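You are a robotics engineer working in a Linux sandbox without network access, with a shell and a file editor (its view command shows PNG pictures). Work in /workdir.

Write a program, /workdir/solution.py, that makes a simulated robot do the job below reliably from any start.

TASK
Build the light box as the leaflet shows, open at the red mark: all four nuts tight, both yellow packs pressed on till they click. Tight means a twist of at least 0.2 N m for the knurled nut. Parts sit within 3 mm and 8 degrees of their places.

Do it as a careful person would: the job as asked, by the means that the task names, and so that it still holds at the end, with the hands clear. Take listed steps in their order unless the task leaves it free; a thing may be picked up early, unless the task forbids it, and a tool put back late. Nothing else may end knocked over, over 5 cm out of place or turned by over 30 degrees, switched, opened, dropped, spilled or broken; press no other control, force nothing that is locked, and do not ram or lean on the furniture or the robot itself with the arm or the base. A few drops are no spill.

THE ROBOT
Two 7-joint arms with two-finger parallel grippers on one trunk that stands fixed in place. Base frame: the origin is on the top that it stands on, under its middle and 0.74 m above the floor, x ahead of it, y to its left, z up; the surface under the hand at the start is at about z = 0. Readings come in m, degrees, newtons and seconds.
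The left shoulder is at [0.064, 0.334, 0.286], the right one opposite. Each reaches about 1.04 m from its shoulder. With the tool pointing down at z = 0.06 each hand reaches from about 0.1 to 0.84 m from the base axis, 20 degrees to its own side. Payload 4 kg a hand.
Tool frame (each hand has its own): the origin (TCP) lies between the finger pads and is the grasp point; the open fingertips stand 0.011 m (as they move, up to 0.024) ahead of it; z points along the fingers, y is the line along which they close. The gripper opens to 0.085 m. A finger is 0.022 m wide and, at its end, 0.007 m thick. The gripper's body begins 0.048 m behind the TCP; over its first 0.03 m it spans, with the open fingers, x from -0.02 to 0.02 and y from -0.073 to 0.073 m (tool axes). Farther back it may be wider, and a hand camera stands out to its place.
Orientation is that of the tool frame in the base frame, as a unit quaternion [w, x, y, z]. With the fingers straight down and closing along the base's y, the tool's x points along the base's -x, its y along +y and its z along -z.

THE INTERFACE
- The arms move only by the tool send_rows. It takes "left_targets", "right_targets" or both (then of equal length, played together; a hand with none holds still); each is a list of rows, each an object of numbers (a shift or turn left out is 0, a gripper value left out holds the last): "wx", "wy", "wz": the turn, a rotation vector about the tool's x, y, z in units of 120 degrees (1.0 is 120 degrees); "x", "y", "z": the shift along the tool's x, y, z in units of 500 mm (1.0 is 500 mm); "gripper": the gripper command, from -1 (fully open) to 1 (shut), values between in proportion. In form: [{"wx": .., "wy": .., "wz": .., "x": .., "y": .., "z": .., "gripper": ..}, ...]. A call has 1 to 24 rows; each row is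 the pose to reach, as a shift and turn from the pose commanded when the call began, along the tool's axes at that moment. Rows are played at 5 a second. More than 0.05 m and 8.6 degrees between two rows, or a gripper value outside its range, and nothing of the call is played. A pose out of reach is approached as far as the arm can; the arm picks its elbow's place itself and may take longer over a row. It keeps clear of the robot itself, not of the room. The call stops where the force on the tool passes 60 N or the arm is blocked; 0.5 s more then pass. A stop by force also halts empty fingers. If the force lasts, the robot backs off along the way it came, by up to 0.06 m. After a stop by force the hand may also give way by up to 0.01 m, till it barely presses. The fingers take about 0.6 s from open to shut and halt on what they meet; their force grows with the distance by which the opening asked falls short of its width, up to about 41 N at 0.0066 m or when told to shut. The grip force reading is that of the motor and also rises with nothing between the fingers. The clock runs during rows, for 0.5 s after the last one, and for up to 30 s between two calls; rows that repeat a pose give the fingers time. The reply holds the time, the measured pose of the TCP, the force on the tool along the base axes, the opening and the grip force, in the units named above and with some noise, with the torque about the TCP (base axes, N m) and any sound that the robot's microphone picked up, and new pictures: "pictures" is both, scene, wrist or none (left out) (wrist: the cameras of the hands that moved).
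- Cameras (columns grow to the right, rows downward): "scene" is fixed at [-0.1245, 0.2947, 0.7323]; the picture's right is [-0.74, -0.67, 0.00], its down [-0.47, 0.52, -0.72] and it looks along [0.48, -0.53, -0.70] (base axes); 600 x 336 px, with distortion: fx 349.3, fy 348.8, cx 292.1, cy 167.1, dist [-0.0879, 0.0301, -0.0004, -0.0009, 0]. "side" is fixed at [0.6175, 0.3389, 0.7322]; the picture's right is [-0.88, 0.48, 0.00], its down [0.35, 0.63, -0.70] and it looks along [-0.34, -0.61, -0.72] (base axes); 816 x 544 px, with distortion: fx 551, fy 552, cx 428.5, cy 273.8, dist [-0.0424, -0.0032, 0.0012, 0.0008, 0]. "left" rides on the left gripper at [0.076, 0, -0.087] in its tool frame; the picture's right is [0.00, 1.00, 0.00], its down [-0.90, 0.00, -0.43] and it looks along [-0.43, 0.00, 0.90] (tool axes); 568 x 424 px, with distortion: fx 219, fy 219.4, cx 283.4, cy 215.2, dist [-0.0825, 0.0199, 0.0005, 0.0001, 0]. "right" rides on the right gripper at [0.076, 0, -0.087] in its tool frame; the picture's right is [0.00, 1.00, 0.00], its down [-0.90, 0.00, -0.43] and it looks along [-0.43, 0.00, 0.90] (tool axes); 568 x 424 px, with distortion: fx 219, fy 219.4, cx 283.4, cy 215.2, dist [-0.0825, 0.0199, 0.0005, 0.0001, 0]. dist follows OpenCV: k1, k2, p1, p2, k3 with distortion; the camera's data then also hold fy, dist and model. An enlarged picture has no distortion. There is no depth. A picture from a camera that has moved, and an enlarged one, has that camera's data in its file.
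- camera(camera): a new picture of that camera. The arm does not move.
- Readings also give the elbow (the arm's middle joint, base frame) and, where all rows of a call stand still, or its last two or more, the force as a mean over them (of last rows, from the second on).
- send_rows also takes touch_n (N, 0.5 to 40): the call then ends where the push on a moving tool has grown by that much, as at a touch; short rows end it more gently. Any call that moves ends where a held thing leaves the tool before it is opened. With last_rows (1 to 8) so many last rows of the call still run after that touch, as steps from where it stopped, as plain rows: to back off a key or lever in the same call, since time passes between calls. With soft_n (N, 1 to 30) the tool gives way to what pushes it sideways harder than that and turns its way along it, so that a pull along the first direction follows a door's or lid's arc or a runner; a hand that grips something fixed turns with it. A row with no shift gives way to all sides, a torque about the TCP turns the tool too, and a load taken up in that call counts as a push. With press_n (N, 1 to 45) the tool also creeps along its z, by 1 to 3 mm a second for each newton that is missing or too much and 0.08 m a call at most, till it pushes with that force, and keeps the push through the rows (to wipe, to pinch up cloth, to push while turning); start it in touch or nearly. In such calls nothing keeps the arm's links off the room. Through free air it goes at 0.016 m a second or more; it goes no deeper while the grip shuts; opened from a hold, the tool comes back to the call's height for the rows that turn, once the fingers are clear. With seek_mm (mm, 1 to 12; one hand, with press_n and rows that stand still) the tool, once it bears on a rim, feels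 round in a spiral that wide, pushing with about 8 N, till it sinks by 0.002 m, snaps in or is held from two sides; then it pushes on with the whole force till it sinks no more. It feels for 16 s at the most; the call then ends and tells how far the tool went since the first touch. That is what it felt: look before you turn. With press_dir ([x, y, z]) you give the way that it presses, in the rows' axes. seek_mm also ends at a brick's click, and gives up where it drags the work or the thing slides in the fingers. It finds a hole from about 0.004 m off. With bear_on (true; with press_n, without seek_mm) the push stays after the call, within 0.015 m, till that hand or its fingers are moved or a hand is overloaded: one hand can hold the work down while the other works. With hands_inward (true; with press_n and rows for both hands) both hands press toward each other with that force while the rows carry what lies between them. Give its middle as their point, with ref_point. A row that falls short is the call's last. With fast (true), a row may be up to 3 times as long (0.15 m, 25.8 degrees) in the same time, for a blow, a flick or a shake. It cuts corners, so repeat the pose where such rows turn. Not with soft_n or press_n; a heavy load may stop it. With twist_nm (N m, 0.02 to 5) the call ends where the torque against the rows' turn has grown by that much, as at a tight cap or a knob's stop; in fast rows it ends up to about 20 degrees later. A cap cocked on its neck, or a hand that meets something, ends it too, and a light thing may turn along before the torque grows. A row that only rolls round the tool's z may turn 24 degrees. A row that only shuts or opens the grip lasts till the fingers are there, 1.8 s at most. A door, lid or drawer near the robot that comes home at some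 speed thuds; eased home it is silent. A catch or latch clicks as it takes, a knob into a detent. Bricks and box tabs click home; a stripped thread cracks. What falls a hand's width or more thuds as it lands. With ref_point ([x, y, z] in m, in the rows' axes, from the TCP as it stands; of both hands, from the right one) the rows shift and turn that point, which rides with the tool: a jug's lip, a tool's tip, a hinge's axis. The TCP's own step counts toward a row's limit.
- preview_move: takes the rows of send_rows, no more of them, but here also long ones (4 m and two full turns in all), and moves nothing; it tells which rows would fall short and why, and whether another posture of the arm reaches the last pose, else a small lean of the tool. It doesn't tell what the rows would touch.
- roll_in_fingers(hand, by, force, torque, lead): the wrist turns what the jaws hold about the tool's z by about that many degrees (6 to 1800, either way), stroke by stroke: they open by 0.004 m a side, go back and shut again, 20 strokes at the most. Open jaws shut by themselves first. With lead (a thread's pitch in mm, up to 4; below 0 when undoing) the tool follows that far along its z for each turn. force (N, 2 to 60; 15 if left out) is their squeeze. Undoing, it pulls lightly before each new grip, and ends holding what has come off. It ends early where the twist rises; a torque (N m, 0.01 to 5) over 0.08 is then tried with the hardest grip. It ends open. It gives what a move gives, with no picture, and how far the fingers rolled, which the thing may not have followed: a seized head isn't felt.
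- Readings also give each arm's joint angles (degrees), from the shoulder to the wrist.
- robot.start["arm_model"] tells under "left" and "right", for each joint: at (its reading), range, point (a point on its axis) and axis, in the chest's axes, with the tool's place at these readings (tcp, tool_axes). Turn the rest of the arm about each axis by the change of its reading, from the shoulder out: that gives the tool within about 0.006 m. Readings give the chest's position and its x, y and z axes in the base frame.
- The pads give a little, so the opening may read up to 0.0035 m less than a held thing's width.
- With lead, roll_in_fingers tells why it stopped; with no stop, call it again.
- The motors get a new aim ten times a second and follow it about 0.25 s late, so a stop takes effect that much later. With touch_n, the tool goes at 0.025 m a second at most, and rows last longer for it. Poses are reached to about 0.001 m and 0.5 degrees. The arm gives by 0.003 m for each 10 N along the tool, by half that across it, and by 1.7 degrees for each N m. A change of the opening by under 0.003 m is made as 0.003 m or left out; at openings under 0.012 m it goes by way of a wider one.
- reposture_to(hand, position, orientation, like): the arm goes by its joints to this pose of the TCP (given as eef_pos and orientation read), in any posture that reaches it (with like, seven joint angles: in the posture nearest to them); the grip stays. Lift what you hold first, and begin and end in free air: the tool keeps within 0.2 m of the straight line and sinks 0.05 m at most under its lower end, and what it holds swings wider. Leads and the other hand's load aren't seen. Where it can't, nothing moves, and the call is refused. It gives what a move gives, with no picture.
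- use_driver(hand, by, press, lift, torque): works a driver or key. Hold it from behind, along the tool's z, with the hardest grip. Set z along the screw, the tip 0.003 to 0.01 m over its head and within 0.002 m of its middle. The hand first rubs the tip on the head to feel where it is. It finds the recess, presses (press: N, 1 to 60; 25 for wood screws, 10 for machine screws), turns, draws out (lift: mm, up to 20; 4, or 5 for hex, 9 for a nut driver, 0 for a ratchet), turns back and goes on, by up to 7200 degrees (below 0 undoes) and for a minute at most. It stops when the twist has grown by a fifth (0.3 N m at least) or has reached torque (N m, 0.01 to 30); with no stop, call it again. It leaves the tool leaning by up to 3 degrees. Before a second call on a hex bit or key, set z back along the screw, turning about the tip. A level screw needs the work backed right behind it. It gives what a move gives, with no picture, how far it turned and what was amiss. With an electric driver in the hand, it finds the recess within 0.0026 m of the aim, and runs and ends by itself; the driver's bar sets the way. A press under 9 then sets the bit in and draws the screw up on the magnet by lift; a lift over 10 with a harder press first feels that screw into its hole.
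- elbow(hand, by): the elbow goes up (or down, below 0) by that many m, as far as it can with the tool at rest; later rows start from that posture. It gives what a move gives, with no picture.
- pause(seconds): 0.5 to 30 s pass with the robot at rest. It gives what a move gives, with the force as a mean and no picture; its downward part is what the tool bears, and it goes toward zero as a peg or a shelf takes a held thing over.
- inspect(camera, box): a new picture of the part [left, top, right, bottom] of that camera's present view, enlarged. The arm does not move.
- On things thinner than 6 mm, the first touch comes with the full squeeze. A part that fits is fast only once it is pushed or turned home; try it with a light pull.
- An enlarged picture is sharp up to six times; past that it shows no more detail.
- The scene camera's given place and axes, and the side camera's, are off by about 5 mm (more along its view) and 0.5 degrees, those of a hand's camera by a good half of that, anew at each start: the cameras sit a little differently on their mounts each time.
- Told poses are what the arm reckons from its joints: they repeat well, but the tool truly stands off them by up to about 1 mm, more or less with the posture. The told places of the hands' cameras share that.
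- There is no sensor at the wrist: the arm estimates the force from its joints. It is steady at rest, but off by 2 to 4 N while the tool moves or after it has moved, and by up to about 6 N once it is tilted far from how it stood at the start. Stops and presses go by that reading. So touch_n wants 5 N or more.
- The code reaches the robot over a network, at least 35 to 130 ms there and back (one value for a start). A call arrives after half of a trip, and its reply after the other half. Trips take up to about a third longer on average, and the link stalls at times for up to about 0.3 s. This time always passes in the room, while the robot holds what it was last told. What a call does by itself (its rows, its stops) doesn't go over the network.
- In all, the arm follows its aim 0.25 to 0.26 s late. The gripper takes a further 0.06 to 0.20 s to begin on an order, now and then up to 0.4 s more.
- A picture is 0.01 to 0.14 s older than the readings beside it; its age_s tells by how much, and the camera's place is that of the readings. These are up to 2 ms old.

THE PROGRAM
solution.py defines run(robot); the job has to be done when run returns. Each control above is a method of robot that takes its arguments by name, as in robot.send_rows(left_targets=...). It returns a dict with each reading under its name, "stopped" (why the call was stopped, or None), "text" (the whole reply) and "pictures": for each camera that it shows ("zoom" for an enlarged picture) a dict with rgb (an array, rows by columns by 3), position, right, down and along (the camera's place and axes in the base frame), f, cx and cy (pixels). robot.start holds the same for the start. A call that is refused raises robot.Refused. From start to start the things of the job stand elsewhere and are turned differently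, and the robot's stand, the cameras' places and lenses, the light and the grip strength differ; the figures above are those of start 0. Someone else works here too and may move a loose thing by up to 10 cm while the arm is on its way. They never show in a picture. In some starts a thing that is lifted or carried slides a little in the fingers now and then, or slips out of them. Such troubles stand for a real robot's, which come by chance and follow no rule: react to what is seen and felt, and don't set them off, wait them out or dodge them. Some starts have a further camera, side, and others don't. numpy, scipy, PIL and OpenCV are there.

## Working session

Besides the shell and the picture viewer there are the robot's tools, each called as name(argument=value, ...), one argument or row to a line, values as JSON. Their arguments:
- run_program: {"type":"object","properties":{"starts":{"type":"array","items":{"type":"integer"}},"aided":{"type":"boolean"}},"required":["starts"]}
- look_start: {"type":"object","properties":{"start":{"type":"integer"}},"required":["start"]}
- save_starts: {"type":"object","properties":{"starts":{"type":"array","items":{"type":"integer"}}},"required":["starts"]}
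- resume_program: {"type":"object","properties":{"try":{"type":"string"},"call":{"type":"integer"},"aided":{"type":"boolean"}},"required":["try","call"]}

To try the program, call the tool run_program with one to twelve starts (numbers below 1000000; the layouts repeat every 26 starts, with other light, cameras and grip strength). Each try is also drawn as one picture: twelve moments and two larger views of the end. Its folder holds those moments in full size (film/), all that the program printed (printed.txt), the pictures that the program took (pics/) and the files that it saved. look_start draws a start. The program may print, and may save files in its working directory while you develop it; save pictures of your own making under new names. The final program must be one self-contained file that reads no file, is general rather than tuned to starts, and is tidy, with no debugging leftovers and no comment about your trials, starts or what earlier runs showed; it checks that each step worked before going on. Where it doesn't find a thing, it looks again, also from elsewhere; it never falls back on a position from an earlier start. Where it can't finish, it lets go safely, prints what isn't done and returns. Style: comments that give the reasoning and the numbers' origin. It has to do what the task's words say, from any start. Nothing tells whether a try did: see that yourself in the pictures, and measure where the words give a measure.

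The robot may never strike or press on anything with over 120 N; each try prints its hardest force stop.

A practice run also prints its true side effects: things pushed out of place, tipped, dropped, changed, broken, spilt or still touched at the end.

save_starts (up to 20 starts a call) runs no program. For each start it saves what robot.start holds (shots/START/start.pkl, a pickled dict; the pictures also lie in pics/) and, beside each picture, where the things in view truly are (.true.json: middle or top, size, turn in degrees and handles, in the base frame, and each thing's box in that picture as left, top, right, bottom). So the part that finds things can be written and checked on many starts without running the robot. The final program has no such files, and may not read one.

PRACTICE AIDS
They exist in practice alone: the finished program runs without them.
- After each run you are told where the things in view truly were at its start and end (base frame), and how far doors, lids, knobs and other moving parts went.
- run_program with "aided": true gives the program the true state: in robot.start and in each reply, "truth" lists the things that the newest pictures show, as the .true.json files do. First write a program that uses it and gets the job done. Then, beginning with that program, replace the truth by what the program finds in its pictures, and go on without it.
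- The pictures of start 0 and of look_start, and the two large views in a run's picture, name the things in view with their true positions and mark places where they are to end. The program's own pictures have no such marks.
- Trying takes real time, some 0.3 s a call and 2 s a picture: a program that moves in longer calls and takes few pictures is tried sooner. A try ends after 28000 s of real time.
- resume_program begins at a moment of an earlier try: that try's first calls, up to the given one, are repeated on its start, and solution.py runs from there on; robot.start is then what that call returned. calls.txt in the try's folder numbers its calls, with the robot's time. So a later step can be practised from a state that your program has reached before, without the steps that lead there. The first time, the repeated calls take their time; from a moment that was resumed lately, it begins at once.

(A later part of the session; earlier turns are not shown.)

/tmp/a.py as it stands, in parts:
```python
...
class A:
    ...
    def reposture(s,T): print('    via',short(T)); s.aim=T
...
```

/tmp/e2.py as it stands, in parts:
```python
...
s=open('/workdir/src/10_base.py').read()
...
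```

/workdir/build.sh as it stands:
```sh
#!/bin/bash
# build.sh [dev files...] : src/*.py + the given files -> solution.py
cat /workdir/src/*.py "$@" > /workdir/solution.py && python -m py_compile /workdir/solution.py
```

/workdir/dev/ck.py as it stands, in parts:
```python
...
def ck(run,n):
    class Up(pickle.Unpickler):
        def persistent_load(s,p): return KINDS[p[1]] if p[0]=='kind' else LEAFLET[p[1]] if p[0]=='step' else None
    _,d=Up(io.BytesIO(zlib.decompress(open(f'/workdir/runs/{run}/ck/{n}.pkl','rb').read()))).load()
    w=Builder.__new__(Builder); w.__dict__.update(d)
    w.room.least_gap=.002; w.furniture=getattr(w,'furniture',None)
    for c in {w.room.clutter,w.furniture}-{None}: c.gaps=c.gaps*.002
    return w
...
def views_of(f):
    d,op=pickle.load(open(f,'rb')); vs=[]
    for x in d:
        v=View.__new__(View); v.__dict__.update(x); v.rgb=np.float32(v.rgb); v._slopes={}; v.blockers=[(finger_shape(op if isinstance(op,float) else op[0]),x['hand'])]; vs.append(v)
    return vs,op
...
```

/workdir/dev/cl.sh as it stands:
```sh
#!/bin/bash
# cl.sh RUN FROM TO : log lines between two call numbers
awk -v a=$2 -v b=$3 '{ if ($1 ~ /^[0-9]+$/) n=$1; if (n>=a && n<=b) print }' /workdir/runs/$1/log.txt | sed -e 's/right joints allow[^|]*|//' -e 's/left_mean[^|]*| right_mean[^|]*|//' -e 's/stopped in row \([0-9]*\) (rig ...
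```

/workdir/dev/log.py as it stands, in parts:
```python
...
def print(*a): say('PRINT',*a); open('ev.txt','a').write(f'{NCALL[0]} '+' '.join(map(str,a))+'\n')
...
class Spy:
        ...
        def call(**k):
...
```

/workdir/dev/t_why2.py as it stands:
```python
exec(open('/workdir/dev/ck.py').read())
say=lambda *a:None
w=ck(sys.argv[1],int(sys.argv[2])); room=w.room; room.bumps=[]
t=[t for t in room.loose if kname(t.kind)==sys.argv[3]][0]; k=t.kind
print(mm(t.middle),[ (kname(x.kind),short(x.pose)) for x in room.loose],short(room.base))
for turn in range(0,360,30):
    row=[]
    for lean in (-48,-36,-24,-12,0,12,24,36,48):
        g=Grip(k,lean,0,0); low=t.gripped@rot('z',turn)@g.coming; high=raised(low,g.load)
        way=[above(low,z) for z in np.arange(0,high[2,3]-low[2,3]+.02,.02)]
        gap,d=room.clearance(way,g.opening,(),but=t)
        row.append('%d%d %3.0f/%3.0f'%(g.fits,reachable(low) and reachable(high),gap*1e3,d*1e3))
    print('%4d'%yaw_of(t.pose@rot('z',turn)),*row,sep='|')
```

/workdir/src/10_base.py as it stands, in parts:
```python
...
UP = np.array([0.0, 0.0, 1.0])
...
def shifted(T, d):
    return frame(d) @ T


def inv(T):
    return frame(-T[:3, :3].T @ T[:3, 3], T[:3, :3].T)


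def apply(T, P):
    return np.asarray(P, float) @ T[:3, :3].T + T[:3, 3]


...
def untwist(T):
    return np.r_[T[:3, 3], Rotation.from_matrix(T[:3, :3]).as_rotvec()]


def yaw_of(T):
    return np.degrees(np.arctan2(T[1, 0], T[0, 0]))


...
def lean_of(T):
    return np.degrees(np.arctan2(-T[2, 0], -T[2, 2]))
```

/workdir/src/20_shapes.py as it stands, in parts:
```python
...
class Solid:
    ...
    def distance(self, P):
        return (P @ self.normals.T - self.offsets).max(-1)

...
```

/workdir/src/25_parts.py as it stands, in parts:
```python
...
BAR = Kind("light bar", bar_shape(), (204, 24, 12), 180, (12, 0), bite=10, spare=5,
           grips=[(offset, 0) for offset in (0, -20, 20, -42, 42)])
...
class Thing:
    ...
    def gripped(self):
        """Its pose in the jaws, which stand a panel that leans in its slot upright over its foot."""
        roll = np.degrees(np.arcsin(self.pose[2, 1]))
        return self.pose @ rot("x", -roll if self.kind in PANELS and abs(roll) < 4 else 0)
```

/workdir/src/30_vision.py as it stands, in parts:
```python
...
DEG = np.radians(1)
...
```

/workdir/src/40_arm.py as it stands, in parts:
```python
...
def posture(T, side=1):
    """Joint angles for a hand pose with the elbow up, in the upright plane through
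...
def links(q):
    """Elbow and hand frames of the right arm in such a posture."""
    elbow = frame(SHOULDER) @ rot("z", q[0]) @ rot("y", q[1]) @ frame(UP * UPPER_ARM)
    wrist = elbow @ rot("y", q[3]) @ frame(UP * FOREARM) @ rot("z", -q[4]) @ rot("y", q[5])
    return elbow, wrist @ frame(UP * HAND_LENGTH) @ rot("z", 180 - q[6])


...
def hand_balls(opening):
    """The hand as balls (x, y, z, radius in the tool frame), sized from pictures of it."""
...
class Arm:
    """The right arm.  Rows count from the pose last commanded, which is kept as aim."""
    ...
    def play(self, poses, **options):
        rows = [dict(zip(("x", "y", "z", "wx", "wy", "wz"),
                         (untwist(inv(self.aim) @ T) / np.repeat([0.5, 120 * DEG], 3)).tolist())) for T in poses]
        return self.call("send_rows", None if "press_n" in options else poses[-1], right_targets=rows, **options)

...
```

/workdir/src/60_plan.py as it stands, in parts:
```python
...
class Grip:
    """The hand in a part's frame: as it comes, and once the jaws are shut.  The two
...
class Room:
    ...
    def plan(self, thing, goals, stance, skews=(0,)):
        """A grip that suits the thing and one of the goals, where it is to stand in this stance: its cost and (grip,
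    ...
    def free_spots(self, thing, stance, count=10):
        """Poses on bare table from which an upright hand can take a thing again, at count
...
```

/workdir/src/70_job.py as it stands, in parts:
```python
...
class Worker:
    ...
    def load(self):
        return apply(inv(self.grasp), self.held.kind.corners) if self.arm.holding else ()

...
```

View /workdir/runs/037_start12/film.png

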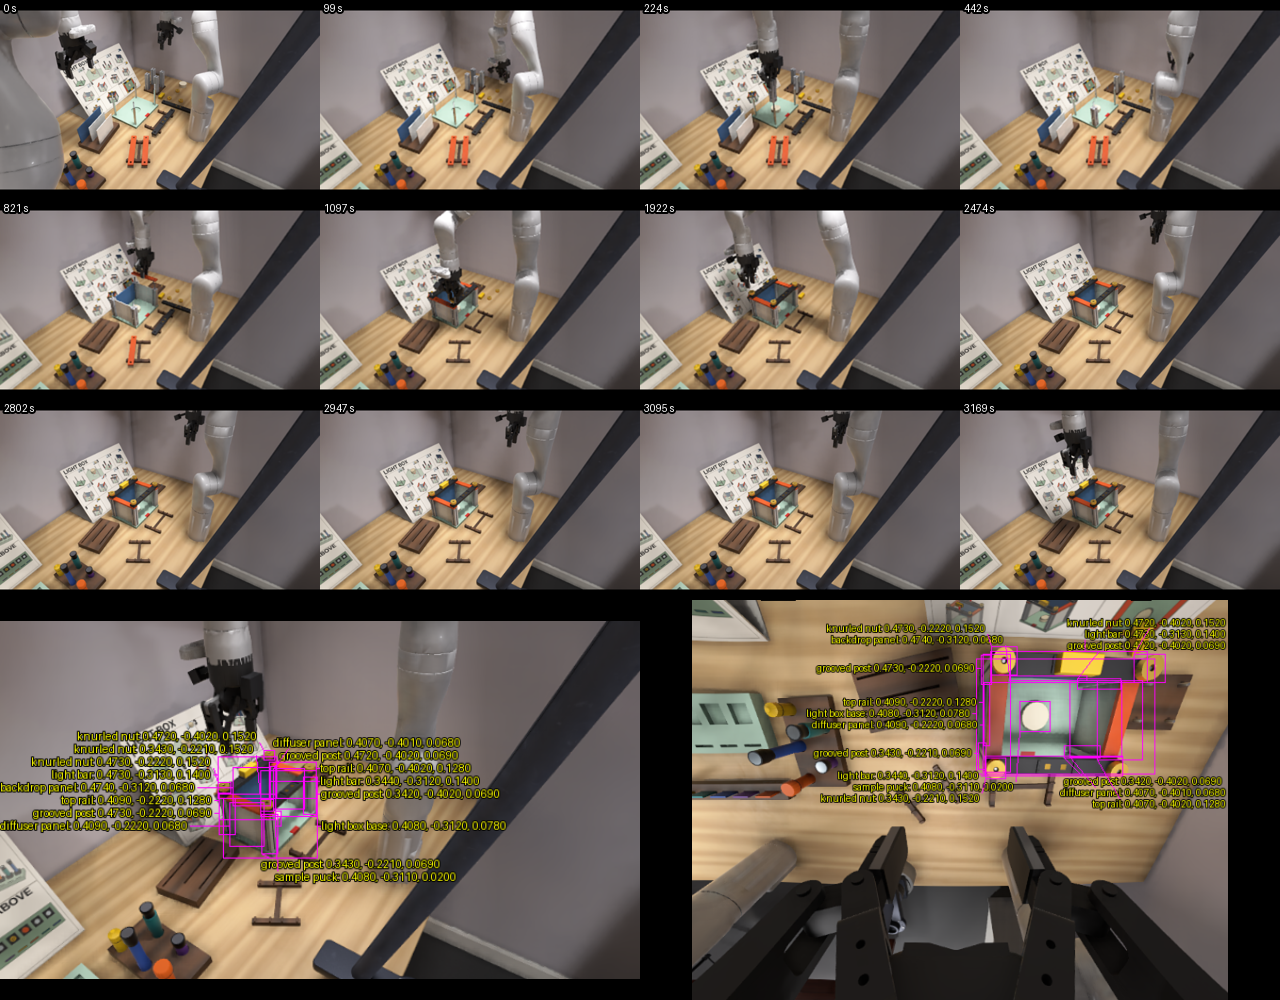

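```bash
cd /workdir && dev/cl.sh 037_start12 700 712 150; dev/cl.sh 037_start22 280 304 210; python - <<'EOF'
exec(open('/workdir/dev/ck.py').read())
fs=sorted(glob.glob('runs/037_start12/views*.pkl'),key=lambda s:int(s.split('views')[-1][:-4])); f=[x for x in fs if int(x.split('views')[-1][:-4])>710][0]
vs,_=views_of(f); im=[np.uint8(v.rgb[...,::-1]) for v in vs]
cv2.imwrite('view/s1.png',np.vstack([np.hstack(im[:3][::-1]),np.hstack(im[3:])]))
EOF
```

```text
701 send 1  t 2139.6 p 356.4 -501.8 218.6 F [-3.4, -1.3, -2.8] w 61.9 0.0  
702 send 8 touch_n=12 t 2146.1 p 356.8 -501.8 70.8 F [-0.7, 0.2, -0.8] w 61.9 0.1  
  FIT 174 measure pic 703 q 0.89 n 96 (-0.0 -0.1 0.0 0.0 0.0 -0.5)
704 send 3 touch_n=8 t 2147.8 p 356.5 -501.6 45.3 F [-3.1, -0.6, -1.5] w 61.9 0.0  
705 send 5 touch_n=8 t 2149.3 p 357.0 -502.0 26.7 F [-1.7, -1.6, -1.2] w 61.9 0.1  
706 send 1 grip 1.00 t 2151.0 p 357.1 -502.1 27.0 F [-1.1, -1.3, -0.9] w 50.0 42.5  
707 send 4  t 2152.4 p 356.2 -501.8 57.1 F [-1.3, 0.1, -3.4] w 50.0 42.9  
708 send 12  t 2155.4 p 356.5 -501.9 222.0 F [-2.6, -2.1, -2.1] w 50.0 42.6  
709 repo 0  t 2157.3 p 428.3 -418.5 222.8 F [-1.9, -1.2, -2.6] w 0.0 23.6 stopped (right hand): the held thing left the tool; the commanded pose is no
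710 send 1 grip -0.41 t 2158.6 p 428.0 -419.4 222.9 F [-1.1, 0.7, -2.3] w 60.9 0.1  
PRINT pack: the part slipped out of the jaws
711 repo 0  t 2159.9 p 428.0 -419.5 222.9 F [-1.3, 0.5, -2.2] w 60.9 0.0  
712 repo 0  t 2162.4 p 475.1 -594.4 349.8 F [-1.7, 0.7, -2.3] w 60.9 0.2  
280 repo 0  t 672.3 p 420.0 -338.4 285.6 F [-1.7, -2.2, -2.3] w 23.9 51.0  
281 send 9 touch_n=12 t 679.7 p 420.0 -337.2 128.2 F [-0.9, -1.8, -0.7] w 23.9 51.2 TOUCH 9  
282 send 22 touch_n=6 t 684.0 p 419.3 -338.1 128.0 F [-0.6, -2.3, 0.7] w 23.9 50.3 TOUCH 2  
PRINT post: something is in the way of setting the post down
283 send 11  t 686.9 p 420.1 -338.5 286.6 F [-0.8, -3.5, -2.1] w 23.9 51.0  
284 repo 0  t 690.4 p 279.3 -309.7 193.9 F [0.8, -0.9, -0.7] w 23.9 50.9 stopped (right hand): the arm was blocked (upper arm on something outside); the commanded  the right upper arm leant on something, up to 
285 send 7  t 692.3 p 278.6 -312.6 210.3 F [-1.0, -1.3, -1.1] w 23.9 51.0 stopped in row 3 (right hand): the arm was blocked (upper arm on something outside); the c the right upper arm leant on something, up to
PRINT post: the hand was stopped on its way up
286 send 6  t 693.3 p 278.0 -313.9 217.8 F [-0.3, -0.4, -1.9] w 23.9 50.8 stopped in row 3 (right hand): the arm was blocked (upper arm on something outside); the c the right upper arm leant on something, up to
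287 send 5  t 695.0 p 277.6 -315.5 225.4 F [0.2, -0.6, -0.9] w 23.9 50.5 stopped in row 3 (right hand): the arm was blocked (upper arm on something outside); the c the right upper arm leant on something, up to 
PRINT post: the hand was stopped on its way up
288 send 5  t 696.0 p 276.9 -318.1 232.8 F [-0.1, 0.4, -1.6] w 23.9 50.6 stopped in row 3 (right hand): the arm was blocked (upper arm on something outside); the c the right upper arm leant on something, up to 
289 send 4  t 697.7 p 276.5 -319.6 240.9 F [0.0, -0.2, -0.4] w 23.9 50.9 stopped in row 3 (right hand): the arm was blocked (upper arm on something outside); the c the right upper arm leant on something, up to 
PRINT post: the hand was stopped on its way up
290 send 4  t 698.7 p 276.2 -321.0 248.9 F [-0.8, -0.6, -0.9] w 23.9 50.4 stopped in row 3 (right hand): the arm was blocked (upper arm on something outside); the c the right upper arm leant on something, up to
291 send 3  t 700.5 p 276.2 -321.5 258.6 F [-0.5, 0.7, -1.9] w 23.9 50.6 stopped in row 3 (right hand): the arm was blocked (upper arm on something outside); the c the right upper arm leant on something, up to 
PRINT post: the hand was stopped on its way up
292 send 3  t 701.6 p 275.6 -323.4 270.1 F [-0.2, -0.1, -1.3] w 23.9 50.7 stopped in row 3 (right hand): the arm was blocked (upper arm on something outside); the c the right upper arm leant on something, up to
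293 send 2  t 703.4 p 275.8 -323.4 282.1 F [-1.3, -0.1, -2.5] w 23.9 50.5 stopped in row 2 (right hand): the arm was blocked (upper arm on something outside); the c the right upper arm leant on something, up to
PRINT post: the hand was stopped on its way up
294 send 1  t 704.2 p 275.6 -323.7 289.6 F [-0.6, -1.8, -0.9] w 23.9 50.6  the right upper arm leant on something, up to 42 N
295 repo 0  t 705.4 p 267.2 -321.0 282.0 F [0.1, -0.6, 0.0] w 23.9 50.5 stopped (right hand): the arm was blocked (upper arm on something outside); the commanded  the right upper arm leant on something, up to 6
296 send 1  t 707.0 p 267.2 -321.1 290.0 F [-0.5, -1.8, -2.7] w 23.9 50.8  the right upper arm leant on something, up to 40 N
297 repo 0  t 708.4 p 268.2 -316.1 290.1 F [-0.8, -0.9, -1.0] w 23.9 51.4 stopped (right hand): the arm was blocked (upper arm on something outside); the commanded  the right upper arm leant on something, up to
PRINT post: the arm was stopped on its way
298 repo 0  t 710.0 p 235.1 -301.9 264.4 F [-0.5, -1.1, 1.0] w 23.9 50.2 stopped (right hand): the arm was blocked (upper arm on something outside); the commanded  the right upper arm leant on something, up to 
299 send 2  t 711.9 p 234.3 -302.6 278.1 F [0.5, 0.4, 0.6] w 23.9 50.9 stopped in row 2 (right hand): the arm was blocked (upper arm on something outside); the c the right upper arm leant on something, up to 86
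PRINT post: the hand was stopped on its way up
300 send 1  t 712.6 p 234.4 -302.4 286.9 F [0.2, -1.7, -1.0] w 23.9 51.0  the right upper arm leant on something, up to 35 N
301 repo 0  t 713.9 p 224.0 -298.3 279.5 F [0.4, -1.1, 1.2] w 23.9 50.7 stopped (right hand): the arm was blocked (upper arm on something outside); the commanded  the right upper arm leant on something, up to 6
302 send 1  t 715.4 p 224.3 -297.6 286.9 F [-0.4, -0.5, -0.6] w 23.9 50.4  the right upper arm leant on something, up to 33 N
303 repo 0  t 717.0 p 226.4 -290.2 286.8 F [-1.1, -1.0, 1.1] w 23.9 50.8 stopped (right hand): the arm was blocked (upper arm on something outside); the commanded  the right upper arm leant on something, up to 
304 repo 0  t 721.1 p 350.2 -169.7 350.0 F [-0.2, 0.2, -1.0] w 23.9 50.7  the right upper arm leant on something, up to 11 N
PRINT not done: post, post, backdrop, diffuser, diffuser, rail, rail, light bar, light bar, nut, nut, nut, nut, pack, pack
END light box base (0.0 0.0 78.0) yaw 0 tilt 0 [0.0, 0.156] 
END grooved post (148.3 -119.9 288.0) yaw -88 tilt 132 [0.242, 0.333] 
END grooved post (-89.8 -65.2 69.0) yaw 0 tilt 180 [0.014, 0.124] 
END grooved post (162.9 -23.3 65.0) yaw 10 tilt 0 [0.01, 0.12] 
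END grooved post (90.3 -64.9 69.0) yaw 0 tilt 0 [0.014, 0.124] 
END diffuser panel (-248.1 -30.7 59.0) yaw -5 tilt 2 [0.005, 0.113] 
END diffuser panel (-244.5 9.5 59.0) yaw -5 tilt 2 [0.005, 0.113] 
END backdrop panel (-240.9 49.6 59.0) yaw -5 tilt 2 [0.005, 0.113] 
END sample puck (0.0 0.0 20.0) yaw 1 tilt 0 [0.008, 0.032] 
END top rail (-231.2 -170.2 16.0) yaw -8 tilt 0 [0.012, 0.02] 
END light bar (-10.6 -213.5 20.0) yaw 12 tilt 0 [0.012, 0.028] 
END top rail (-223.1 -114.9 16.0) yaw -8 tilt 0 [0.012, 0.02] 
END light bar (-21.4 -160.8 20.0) yaw 12 tilt 0 [0.012, 0.028] 
END knurled nut (189.1 -314.6 8.0) yaw 43 tilt 0 [0.0, 0.016] 
END knurled nut (269.9 -278.8 8.0) yaw 19 tilt 0 [0.0, 0.016] 
END knurled nut (169.9 -167.2 8.0) yaw 126 tilt 0 [0.0, 0.016] 
```

View /workdir/view/s1.png

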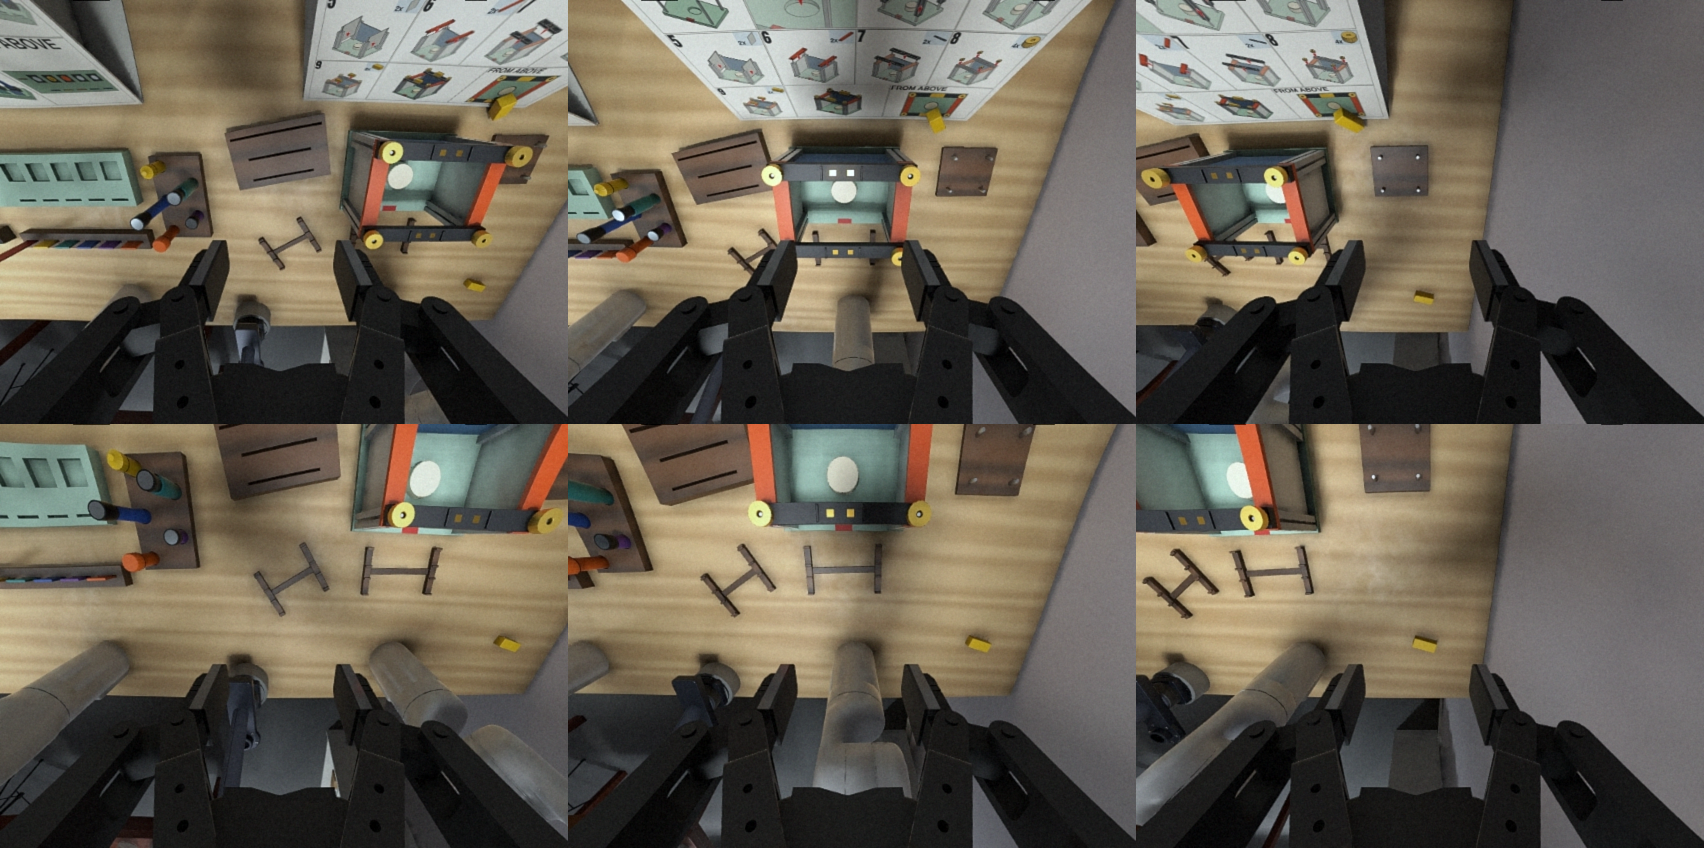

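```bash
cd /workdir && sed -n '240,243p;281,284p' runs/037_start22/calls.txt; cat > dev/x19.py <<'EOF'

def run(robot):
    a=Arm(robot); a.call('pause',a.aim,seconds=.5)
    print(a.state['right_eef_pos'],a.state['right_joint angles'],a.state['right_elbow'],'planar',posture(a.pose).round(),links(posture(a.pose))[0][:3,3].round(3),'yaw',yaw_of(a.pose),'lean',lean_of(a.pose))
EOF
./build.sh dev/x19.py
```

```text
240 572.2 s send_rows
241 578.3 s reposture_to
242 584.4 s reposture_to
243 587.5 s send_rows
281 684.0 s send_rows
282 686.9 s send_rows
283 690.4 s reposture_to
284 692.3 s send_rows
```

resume_program(
  try="037_start22",
  call=242,
  aided=true,
)

```text
start 22: the program ran to its end; ended at 585 s after 1 calls; force stops 0; side effects: box post0 is still touched; picture: runs/038_start22/film.png
truly, at the start (base frame, m): light box base middle [0.433, -0.025, 0.078], turned -92.0 degrees; grooved post middle [0.467, -0.178, 0.065], turned -82.0 degrees; grooved post middle [0.476, -0.247, 0.065], turned -82.0 degrees; grooved post middle [0.403, -0.187, 0.065], turned -82.0 degrees; grooved post middle [0.413, -0.256, 0.065], turned -82.0 degrees; diffuser panel middle [0.411, 0.224, 0.059], turned -97.0 degrees; diffuser panel middle [0.451, 0.219, 0.059], turned -97.0 degrees; backdrop panel middle [0.491, 0.214, 0.059], turned -97.0 degrees; sample puck middle [0.34, -0.357, 0.012], turned -90.0 degrees; top rail middle [0.271, 0.212, 0.016], turned -100.0 degrees; light bar middle [0.22, -0.007, 0.02], turned -80.0 degrees; top rail middle [0.326, 0.202, 0.016], turned -100.0 degrees; light bar middle [0.273, 0.002, 0.02], turned -80.0 degrees; knurled nut middle [0.112, -0.203, 0.008], turned -49.0 degrees; knurled nut middle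 [0.145, -0.285, 0.008], turned -73.0 degrees; knurled nut middle [0.26, -0.189, 0.008], turned 34.0 degrees
truly, at the end (base frame, m): light box base middle [0.433, -0.025, 0.078], turned -92.0 degrees; grooved post middle [0.15, 0.03, 0.25], turned -59.0 degrees; grooved post middle [0.371, 0.067, 0.069], turned -92.0 degrees; grooved post middle [0.404, -0.187, 0.065], turned -82.0 degrees; grooved post middle [0.365, -0.113, 0.069], turned -92.0 degrees; diffuser panel middle [0.411, 0.224, 0.059], turned -97.0 degrees; diffuser panel middle [0.451, 0.219, 0.059], turned -97.0 degrees; backdrop panel middle [0.491, 0.214, 0.059], turned -97.0 degrees; sample puck middle [0.433, -0.025, 0.02], turned -91.0 degrees; top rail middle [0.271, 0.212, 0.016], turned -100.0 degrees; light bar middle [0.22, -0.007, 0.02], turned -80.0 degrees; top rail middle [0.326, 0.202, 0.016], turned -100.0 degrees; light bar middle [0.273, 0.002, 0.02], turned -80.0 degrees; knurled nut middle [0.112, -0.203, 0.008], turned -49.0 degrees; knurled nut middle [0.145, -0.285, 0.008], turned -73.0 degrees; knurled nut middle [0.26, -0.189, 0.008], turned 34.0 degrees
[0.1579, 0.0161, 0.2851] [28.3, 7.5, -1.7, 131.3, -63.7, 64.2, 132.8] [0.1109, -0.3089, 0.7029] planar [ 30.   7.   0. 131. -64.  64. 133.] [ 0.107 -0.303  0.703] yaw 120.80935183123104 lean -54.00082130304543
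```

```bash
cd /workdir && grep -c "leant\|blocked" runs/0[23]*_start*/log.txt | grep -v ":0"; grep -h "leant\|blocked" runs/03[0-7]_start*/log.txt | cut -c1-330 | head -8; python - <<'EOF'
import pickle,numpy as np
s=pickle.load(open('/workdir/shots/0/start.pkl','rb'))
print([ (j['range']) for j in s['arm_model']['right']['joints']] if 'joints' in s['arm_model']['right'] else s['arm_model']['right'])
EOF
```

```text
runs/022_start9/log.txt:18
runs/026_start14/log.txt:6
runs/026_start17/log.txt:2
runs/026_start18/log.txt:8
runs/031_start14/log.txt:4
runs/032_start19/log.txt:4
runs/034_start18/log.txt:2
runs/037_start15/log.txt:11
runs/037_start16/log.txt:7
runs/037_start22/log.txt:25
35 send 6  t 112.1 p 328.1 -558.3 70.8 F [0.6, 0.3, 0.0] w 49.9 40.6 stopped in row 6 (right hand): the arm was blocked; the commanded pose is now the measured the right forearm leant on something, up to 44 N !! stops so far: 1
490 send 8  t 1022.5 p 254.6 -554.9 83.0 F [-0.8, 0.8, -1.3] w 26.8 40.9 stopped in row 4 (right hand): the arm was blocked (forearm on something outside); the com the right forearm leant on something, up to 59 N !! hardest press of base, trunk or arm so far: 58 N !! stops so far: 2
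493 send 10  t 1027.6 p 253.5 -553.4 169.2 F [-1.0, 0.4, -0.9] w 33.7 0.0 stopped in row 8 (right hand): the arm was blocked; the commanded pose is now the measured the right forearm leant on something, up to 17 N !! stops so far: 3
496 repo 0  t 1034.8 p 383.1 -212.4 260.3 F [-2.9, -0.8, 0.0] w 33.7 0.0  the right forearm leant on something, up to 6 N
151 send 9 touch_n=12 t 409.7 p 145.9 27.0 282.5 F [-1.0, -0.2, 0.4] w 24.0 36.7 stopped in row 1 (right hand): the arm was blocked (upper arm on something outside); the c the right upper arm leant on something, up to 54 N !! hardest press of base, trunk or arm so far: 53 N !! stops so far: 1
154 send 24 touch_n=6 t 426.0 p 147.3 26.4 138.5 F [-2.1, -0.1, 2.7] w 24.0 36.7  the right upper arm leant on something, up to 17 N
155 send 24 touch_n=6 t 431.4 p 145.0 27.5 90.3 F [-0.6, 1.4, 0.8] w 24.0 37.0  the right upper arm leant on something, up to 61 N !! hardest press of base, trunk or arm so far: 60 N
156 send 3 touch_n=6 t 432.7 p 144.7 27.6 89.9 F [-0.2, -0.1, 3.0] w 24.0 36.7 stopped in row 3 (right hand): the force on the tool changed by as much as was asked; the  the right upper arm leant on something, up to 63 N !! hardest press of base, trunk or arm so far: 62 N
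{'at': [-95.53, -26.5, -53.4, 118.02, -21.37, 79.32, -130.69], 'range': [[-175.0, 175.0], [-126.0, 126.0], [-175.0, 175.0], [2.0, 145.0], [-175.0, 175.0], [-117.0, 117.0], [-175.0, 175.0]], 'point': [[0.06, -0.33, -0.1283], [0.0546, -0.3295, 0.0], [0.0573, -0.2354, 0.1883], [0.0706, -0.1378, 0.3743], [0.2082, -0.2891, 0.3333], [0.2761, -0.368, 0.3137], [0.2762, -0.3678, 0.1462]], 'axis': [[0.0, 0.0, 1.0], [0.9953, -0.0964, 0.0], [-0.043, -0.4441, -0.895], [0.6626, 0.6577, -0.3582], [-0.6398, 0.7457, 0.1857], [0.7589, 0.6512, -0.0001], [0.0003, -0.0002, 1.0]], 'slides': [False, False, False, False, False, False, False], 'tcp': [0.2762, -0.3678, 0.0042], 'tool_axes': [[-1.0, 0.001, 0.0003], [0.001, 1.0, 0.0002], [-0.0003, 0.0002, -1.0]]}
```

```bash
cd /workdir && for r in 037_start15 037_start16 034_start18 032_start19; do echo "== $r"; grep -h "^TAKE\|leant\|blocked" runs/$r/log.txt | grep -B1 "leant\|blocked" | sed -e 's/ F \[[^]]*\]//' -e 's/stopped in row \([0-9]*\) (right hand): the arm was blocked/BLK\1/' -e 's/the right \(.*\) leant on something, up to/\1/' -e 's/ on something outside); the c[a-z ]*//' | cut -c1-130; done
```

```text
== 037_start15
TAKE post/1 [361.2 -217.6 0.0 -63.8°] lean 36 at (34.4 0.0 28.3) turn 0 30
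325 send 19 touch_n=6 t 768.3 p 181.8 44.8 88.7 w 23.9 39.6 stopped in row 18 (right hand): the force on the tool changed by as mu
326 send 1 grip 0.11 t 769.3 p 181.6 44.7 88.7 w 38.0 0.1  upper arm 23 N
327 send 3  t 770.5 p 176.6 46.6 118.8 w 38.0 0.1  upper arm 53 N
328 send 7  t 771.3 p 174.6 46.2 122.5 w 38.0 0.1 BLK2; the commanded pose is now the measured upper arm 53 N !! hardest press of 
330 send 7  t 774.1 p 167.0 48.1 165.3 w 38.0 0.1 BLK5; the commanded pose is now the measured upper arm 45 N !! stops so far: 2
332 send 4  t 776.7 p 161.1 49.4 190.3 w 38.0 0.0 BLK4 (upper arm37 N !! stops so far: 3
333 repo 0  t 778.0 p 161.1 49.5 190.3 w 38.0 0.1  upper arm 5 N
334 send 2  t 779.1 p 155.4 50.9 208.1 w 38.0 0.0 BLK2; the commanded pose is now the measured upper arm 35 N !! stops so far: 4
335 repo 0  t 780.5 p 155.5 50.9 208.1 w 38.0 0.0  upper arm 5 N
336 send 1  t 781.2 p 152.0 51.0 217.4 w 38.0 0.1  upper arm 27 N
337 repo 0  t 787.9 p 429.4 -308.2 350.2 w 38.0 0.1  upper arm 22 N
== 037_start16
TAKE post/1 [300.0 -250.0 0.0 -26.6°] lean -36 at (34.4 -0.0 28.3) turn 180 180
187 send 3 touch_n=8 t 399.3 p 331.3 -262.0 67.7 w 32.0 0.0 BLK3 (upper arm65 N !! hardest press of base, trunk or arm so far: 65 
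TAKE post/1 [299.8 -249.4 0.0 -27.0°] lean -36 at (9.4 -0.0 28.3) turn 180 180
216 send 3 touch_n=8 t 518.3 p 310.9 -252.7 64.7 w 32.0 0.0 BLK3 (upper arm63 N !! stops so far: 2
TAKE post/1 [299.9 -249.4 0.0 -26.9°] lean 36 at (34.4 0.0 28.3) turn 0 0
250 send 9 touch_n=12 t 625.0 p 145.3 38.1 283.3 w 24.0 44.8 BLK1 (upper arm57 N !! stops so far: 3
--
TAKE nut/1 [284.4 -189.5 0.0 160.5°] lean -0 at (0.0 0.0 33.3) turn 0 0
641 send 9 touch_n=12 t 1448.4 p 166.0 -0.6 128.3 w 26.9 44.7 BLK5 (upper arm52 N !! stops so far: 4
642 send 24 touch_n=6 t 1449.2 p 164.7 -0.3 127.4 w 26.9 45.0 BLK2 (upper arm49 N !! stops so far: 5
643 send 7  t 1450.2 p 162.7 0.1 133.4 w 26.9 44.8 BLK2 (upper arm23 N !! stops so far: 6
644 send 6  t 1451.3 p 162.4 0.2 142.2 w 26.9 45.2 BLK2; the commanded pose is now the measured upper arm 19 N !! stops so far: 7
== 034_start18
TAKE pack/1 [287.2 -153.5 0.5 -76.5°] lean 36 at (9.4 0.0 39.9) turn 0 0
736 send 11 touch_n=8 t 2261.0 p 289.5 -162.0 39.8 w 29.6 0.1  upper arm 5 N
737 send 1 grip 1.00 t 2262.2 p 290.2 -162.7 41.1 w 22.0 50.8  upper arm 6 N
== 032_start19
TAKE post/1 [140.0 -160.0 0.0 64.8°] lean 36 at (34.4 0.0 28.3) turn 0 0
151 send 9 touch_n=12 t 409.7 p 145.9 27.0 282.5 w 24.0 36.7 BLK1 (upper arm54 N !! hardest press of base, trunk or arm so far: 53
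154 send 24 touch_n=6 t 426.0 p 147.3 26.4 138.5 w 24.0 36.7  upper arm 17 N
155 send 24 touch_n=6 t 431.4 p 145.0 27.5 90.3 w 24.0 37.0  upper arm 61 N !! hardest press of base, trunk or arm so far: 60 N
156 send 3 touch_n=6 t 432.7 p 144.7 27.6 89.9 w 24.0 36.7 stopped in row 3 (right hand): the force on the tool changed by as much
```

```bash
cd /workdir && cat > dev/x19.py <<'EOF'

def run(robot):
    a=Arm(robot); a.call('pause',a.aim,seconds=.5); a.aim=T0=a.pose
    def rep(tag,s): print(tag,a.state['clock'],'z',a.state['right_eef_pos'][2],a.state['right_joint angles'],a.state['right_elbow'],(s or '')[:40])
    def rows(poses): return [dict(zip(("x","y","z","wx","wy","wz"),(untwist(inv(a.aim)@T)/np.repeat([.5,120*DEG],3)).tolist())) for T in poses]
    print(robot.preview_move(right_targets=rows([shifted(T0,-UP*.018*k) for k in range(1,10)]))['text'][:900])
    rep('still',a.play([T0]))
    rep('2mm',a.play([shifted(T0,-UP*.002)]))
    for k in range(1,5):
        s=a.play([shifted(T0,-UP*.018*k)]); rep('step',s)
        if s: break
    print([l for l in a.state['text'].splitlines() if 'allow' in l])
    rep('repo',a.reposture(T0))
    rep('repo low',a.reposture(shifted(T0,-UP*.12)))
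    for k in range(1,4):
        s=a.play([shifted(T0,-UP*(.12+.015*k))]); rep('step',s)
        if s: break
EOF
./build.sh dev/x19.py
```

```text
(no output)
```

resume_program(
  try="037_start22",
  call=242,
  aided=true,
)

```text
start 22: the program ran to its end; ended at 599 s after 13 calls; force stops 0; side effects: box post0 is still touched; picture: runs/039_start22/film.png
truly, at the start (base frame, m): light box base middle [0.433, -0.025, 0.078], turned -92.0 degrees; grooved post middle [0.467, -0.178, 0.065], turned -82.0 degrees; grooved post middle [0.476, -0.247, 0.065], turned -82.0 degrees; grooved post middle [0.403, -0.187, 0.065], turned -82.0 degrees; grooved post middle [0.413, -0.256, 0.065], turned -82.0 degrees; diffuser panel middle [0.411, 0.224, 0.059], turned -97.0 degrees; diffuser panel middle [0.451, 0.219, 0.059], turned -97.0 degrees; backdrop panel middle [0.491, 0.214, 0.059], turned -97.0 degrees; sample puck middle [0.34, -0.357, 0.012], turned -90.0 degrees; top rail middle [0.271, 0.212, 0.016], turned -100.0 degrees; light bar middle [0.22, -0.007, 0.02], turned -80.0 degrees; top rail middle [0.326, 0.202, 0.016], turned -100.0 degrees; light bar middle [0.273, 0.002, 0.02], turned -80.0 degrees; knurled nut middle [0.112, -0.203, 0.008], turned -49.0 degrees; knurled nut middle [0.145, -0.285, 0.008], turned -73.0 degrees; knurled nut middle [0.26, -0.189, 0.008], turned 34.0 degrees
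truly, at the end (base frame, m): light box base middle [0.433, -0.025, 0.078], turned -92.0 degrees; grooved post middle [0.145, 0.031, 0.081], turned -58.0 degrees; grooved post middle [0.371, 0.067, 0.069], turned -92.0 degrees; grooved post middle [0.404, -0.187, 0.065], turned -82.0 degrees; grooved post middle [0.365, -0.113, 0.069], turned -92.0 degrees; diffuser panel middle [0.411, 0.224, 0.059], turned -97.0 degrees; diffuser panel middle [0.451, 0.219, 0.059], turned -97.0 degrees; backdrop panel middle [0.491, 0.214, 0.059], turned -97.0 degrees; sample puck middle [0.433, -0.025, 0.02], turned -91.0 degrees; top rail middle [0.271, 0.212, 0.016], turned -100.0 degrees; light bar middle [0.22, -0.007, 0.02], turned -80.0 degrees; top rail middle [0.326, 0.202, 0.016], turned -100.0 degrees; light bar middle [0.273, 0.002, 0.02], turned -80.0 degrees; knurled nut middle [0.112, -0.203, 0.008], turned -49.0 degrees; knurled nut middle [0.145, -0.285, 0.008], turned -73.0 degrees; knurled nut middle [0.26, -0.189, 0.008], turned 34.0 degrees
every row is in reach
still 586.2 z 0.2849 [28.1, 7.8, -1.6, 131.1, -63.5, 64.6, 133.1] [0.1129, -0.3079, 0.7029] 
2mm 587.0 z 0.2829 [28.0, 8.1, -1.7, 131.3, -63.7, 64.4, 133.5] [0.1148, -0.307, 0.7021] 
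step 587.7 z 0.2664 [27.9, 10.5, -1.9, 132.9, -65.5, 62.6, 137.5] [0.13, -0.299, 0.7] 
step 588.6 z 0.2488 [27.8, 13.1, -2.1, 134.6, -67.6, 60.7, 142.0] [0.1471, -0.2901, 0.696] 
step 589.4 z 0.2307 [30.2, 16.0, 0.7, 136.2, -70.3, 59.6, 147.1] [0.1632, -0.2759, 0.6898] 
step 590.1 z 0.2129 [29.9, 19.2, 0.3, 137.6, -72.8, 58.1, 152.2] [0.1831, -0.2661, 0.6829] 
["right joints allow a turn about the tool's z of: [330.0, -20.0]"]
repo 591.9 z 0.2854 [29.7, 7.8, 0.3, 131.0, -63.4, 65.2, 133.2] [0.112, -0.306, 0.703] 
repo low 594.3 z 0.1649 [28.2, 29.1, -1.3, 140.2, -80.4, 54.9, 166.4] [0.243, -0.238, 0.6539] 
step 595.0 z 0.1495 [28.1, 32.4, -1.5, 140.6, -83.0, 54.3, 170.9] [0.2619, -0.229, 0.641] 
step 596.5 z 0.135 [28.3, 35.4, -1.6, 141.0, -85.6, 53.5, 175.1] [0.2768, -0.2189, 0.6291] 
step 598.5 z 0.1201 [-8.9, 57.5, -59.4, 139.8, -86.4, 6.8, 176.1] [0.4058, -0.393, 0.516] stopped in row 1 (right hand): the arm w
```

```bash
cd /workdir; export OMP_NUM_THREADS=1; python dev/t_why2.py 037_start23 396 "light bar" | sed -n '1p;2p;8p' | cut -c1-260; python - <<'EOF'
exec(open('/workdir/dev/ck.py').read())
say=lambda *a:None
w=ck('037_start23',396); room=w.room; t=[t for t in room.loose if t.kind is BAR][0]
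print(np.round(t.pose,3)); sp=room.free_spots(t,BAR); print(len(sp),room.plan(t,sp,BAR)[0])
g=Grip(BAR); low=t.gripped@g.coming; b=hand_balls(g.opening); P=apply(low,b[:,:3])
for i,s in enumerate(room.fixed): print(i,((s.distance(P)-b[:,3]).min()*1e3).round())
ims=[cv2.imread(f'runs/037_start23/fits/{n:03d}.jpg') for n in (86,87,88)]+[cv2.imread(f'runs/037_start21/fits/{n:03d}.jpg') for n in (139,140,141)]
cv2.imwrite('view/s1.png',cv2.resize(np.vstack([np.hstack(ims[:3]),np.hstack(ims[3:])]),None,fx=.75,fy=.75))
EOF
```

```text
(165.6 8.4 14.2) [('pack', '[194.1 -363.5 0.0 118.9°]'), ('nut', '[95.9 -78.9 0.0 0.0°]'), ('nut', '[126.2 -241.6 0.0 0.0°]'), ('nut', '[227.7 -151.7 0.0 0.0°]'), ('nut', '[282.0 -164.3 0.0 0.0°]'), ('light bar', '[166.3 8.0 8.3 95.2°]')] [413.7 -14.6 0.0 -85.
  95|10 -22/ 32|10 -30/ 26|10 -12/ 12|11 -15/ 10|11 -16/ 10|11 -14/ 12|11 -23/ 20|11 -34/ 28|10 -46/  0
 -84|10 -46/  0|10 -34/ 28|10 -23/ 20|10 -14/ 12|10 -16/ 10|11 -15/ 10|10 -12/ 20|10 -30/ 26|10 -22/ 32
[[-0.09 -0.99 -0.12  0.17]
 [ 0.99 -0.1   0.06  0.01]
 [-0.07 -0.11  0.99  0.01]
 [ 0.    0.    0.    1.  ]]
7 inf
0 233.0
1 151.0
2 -16.0
3 46.0
```

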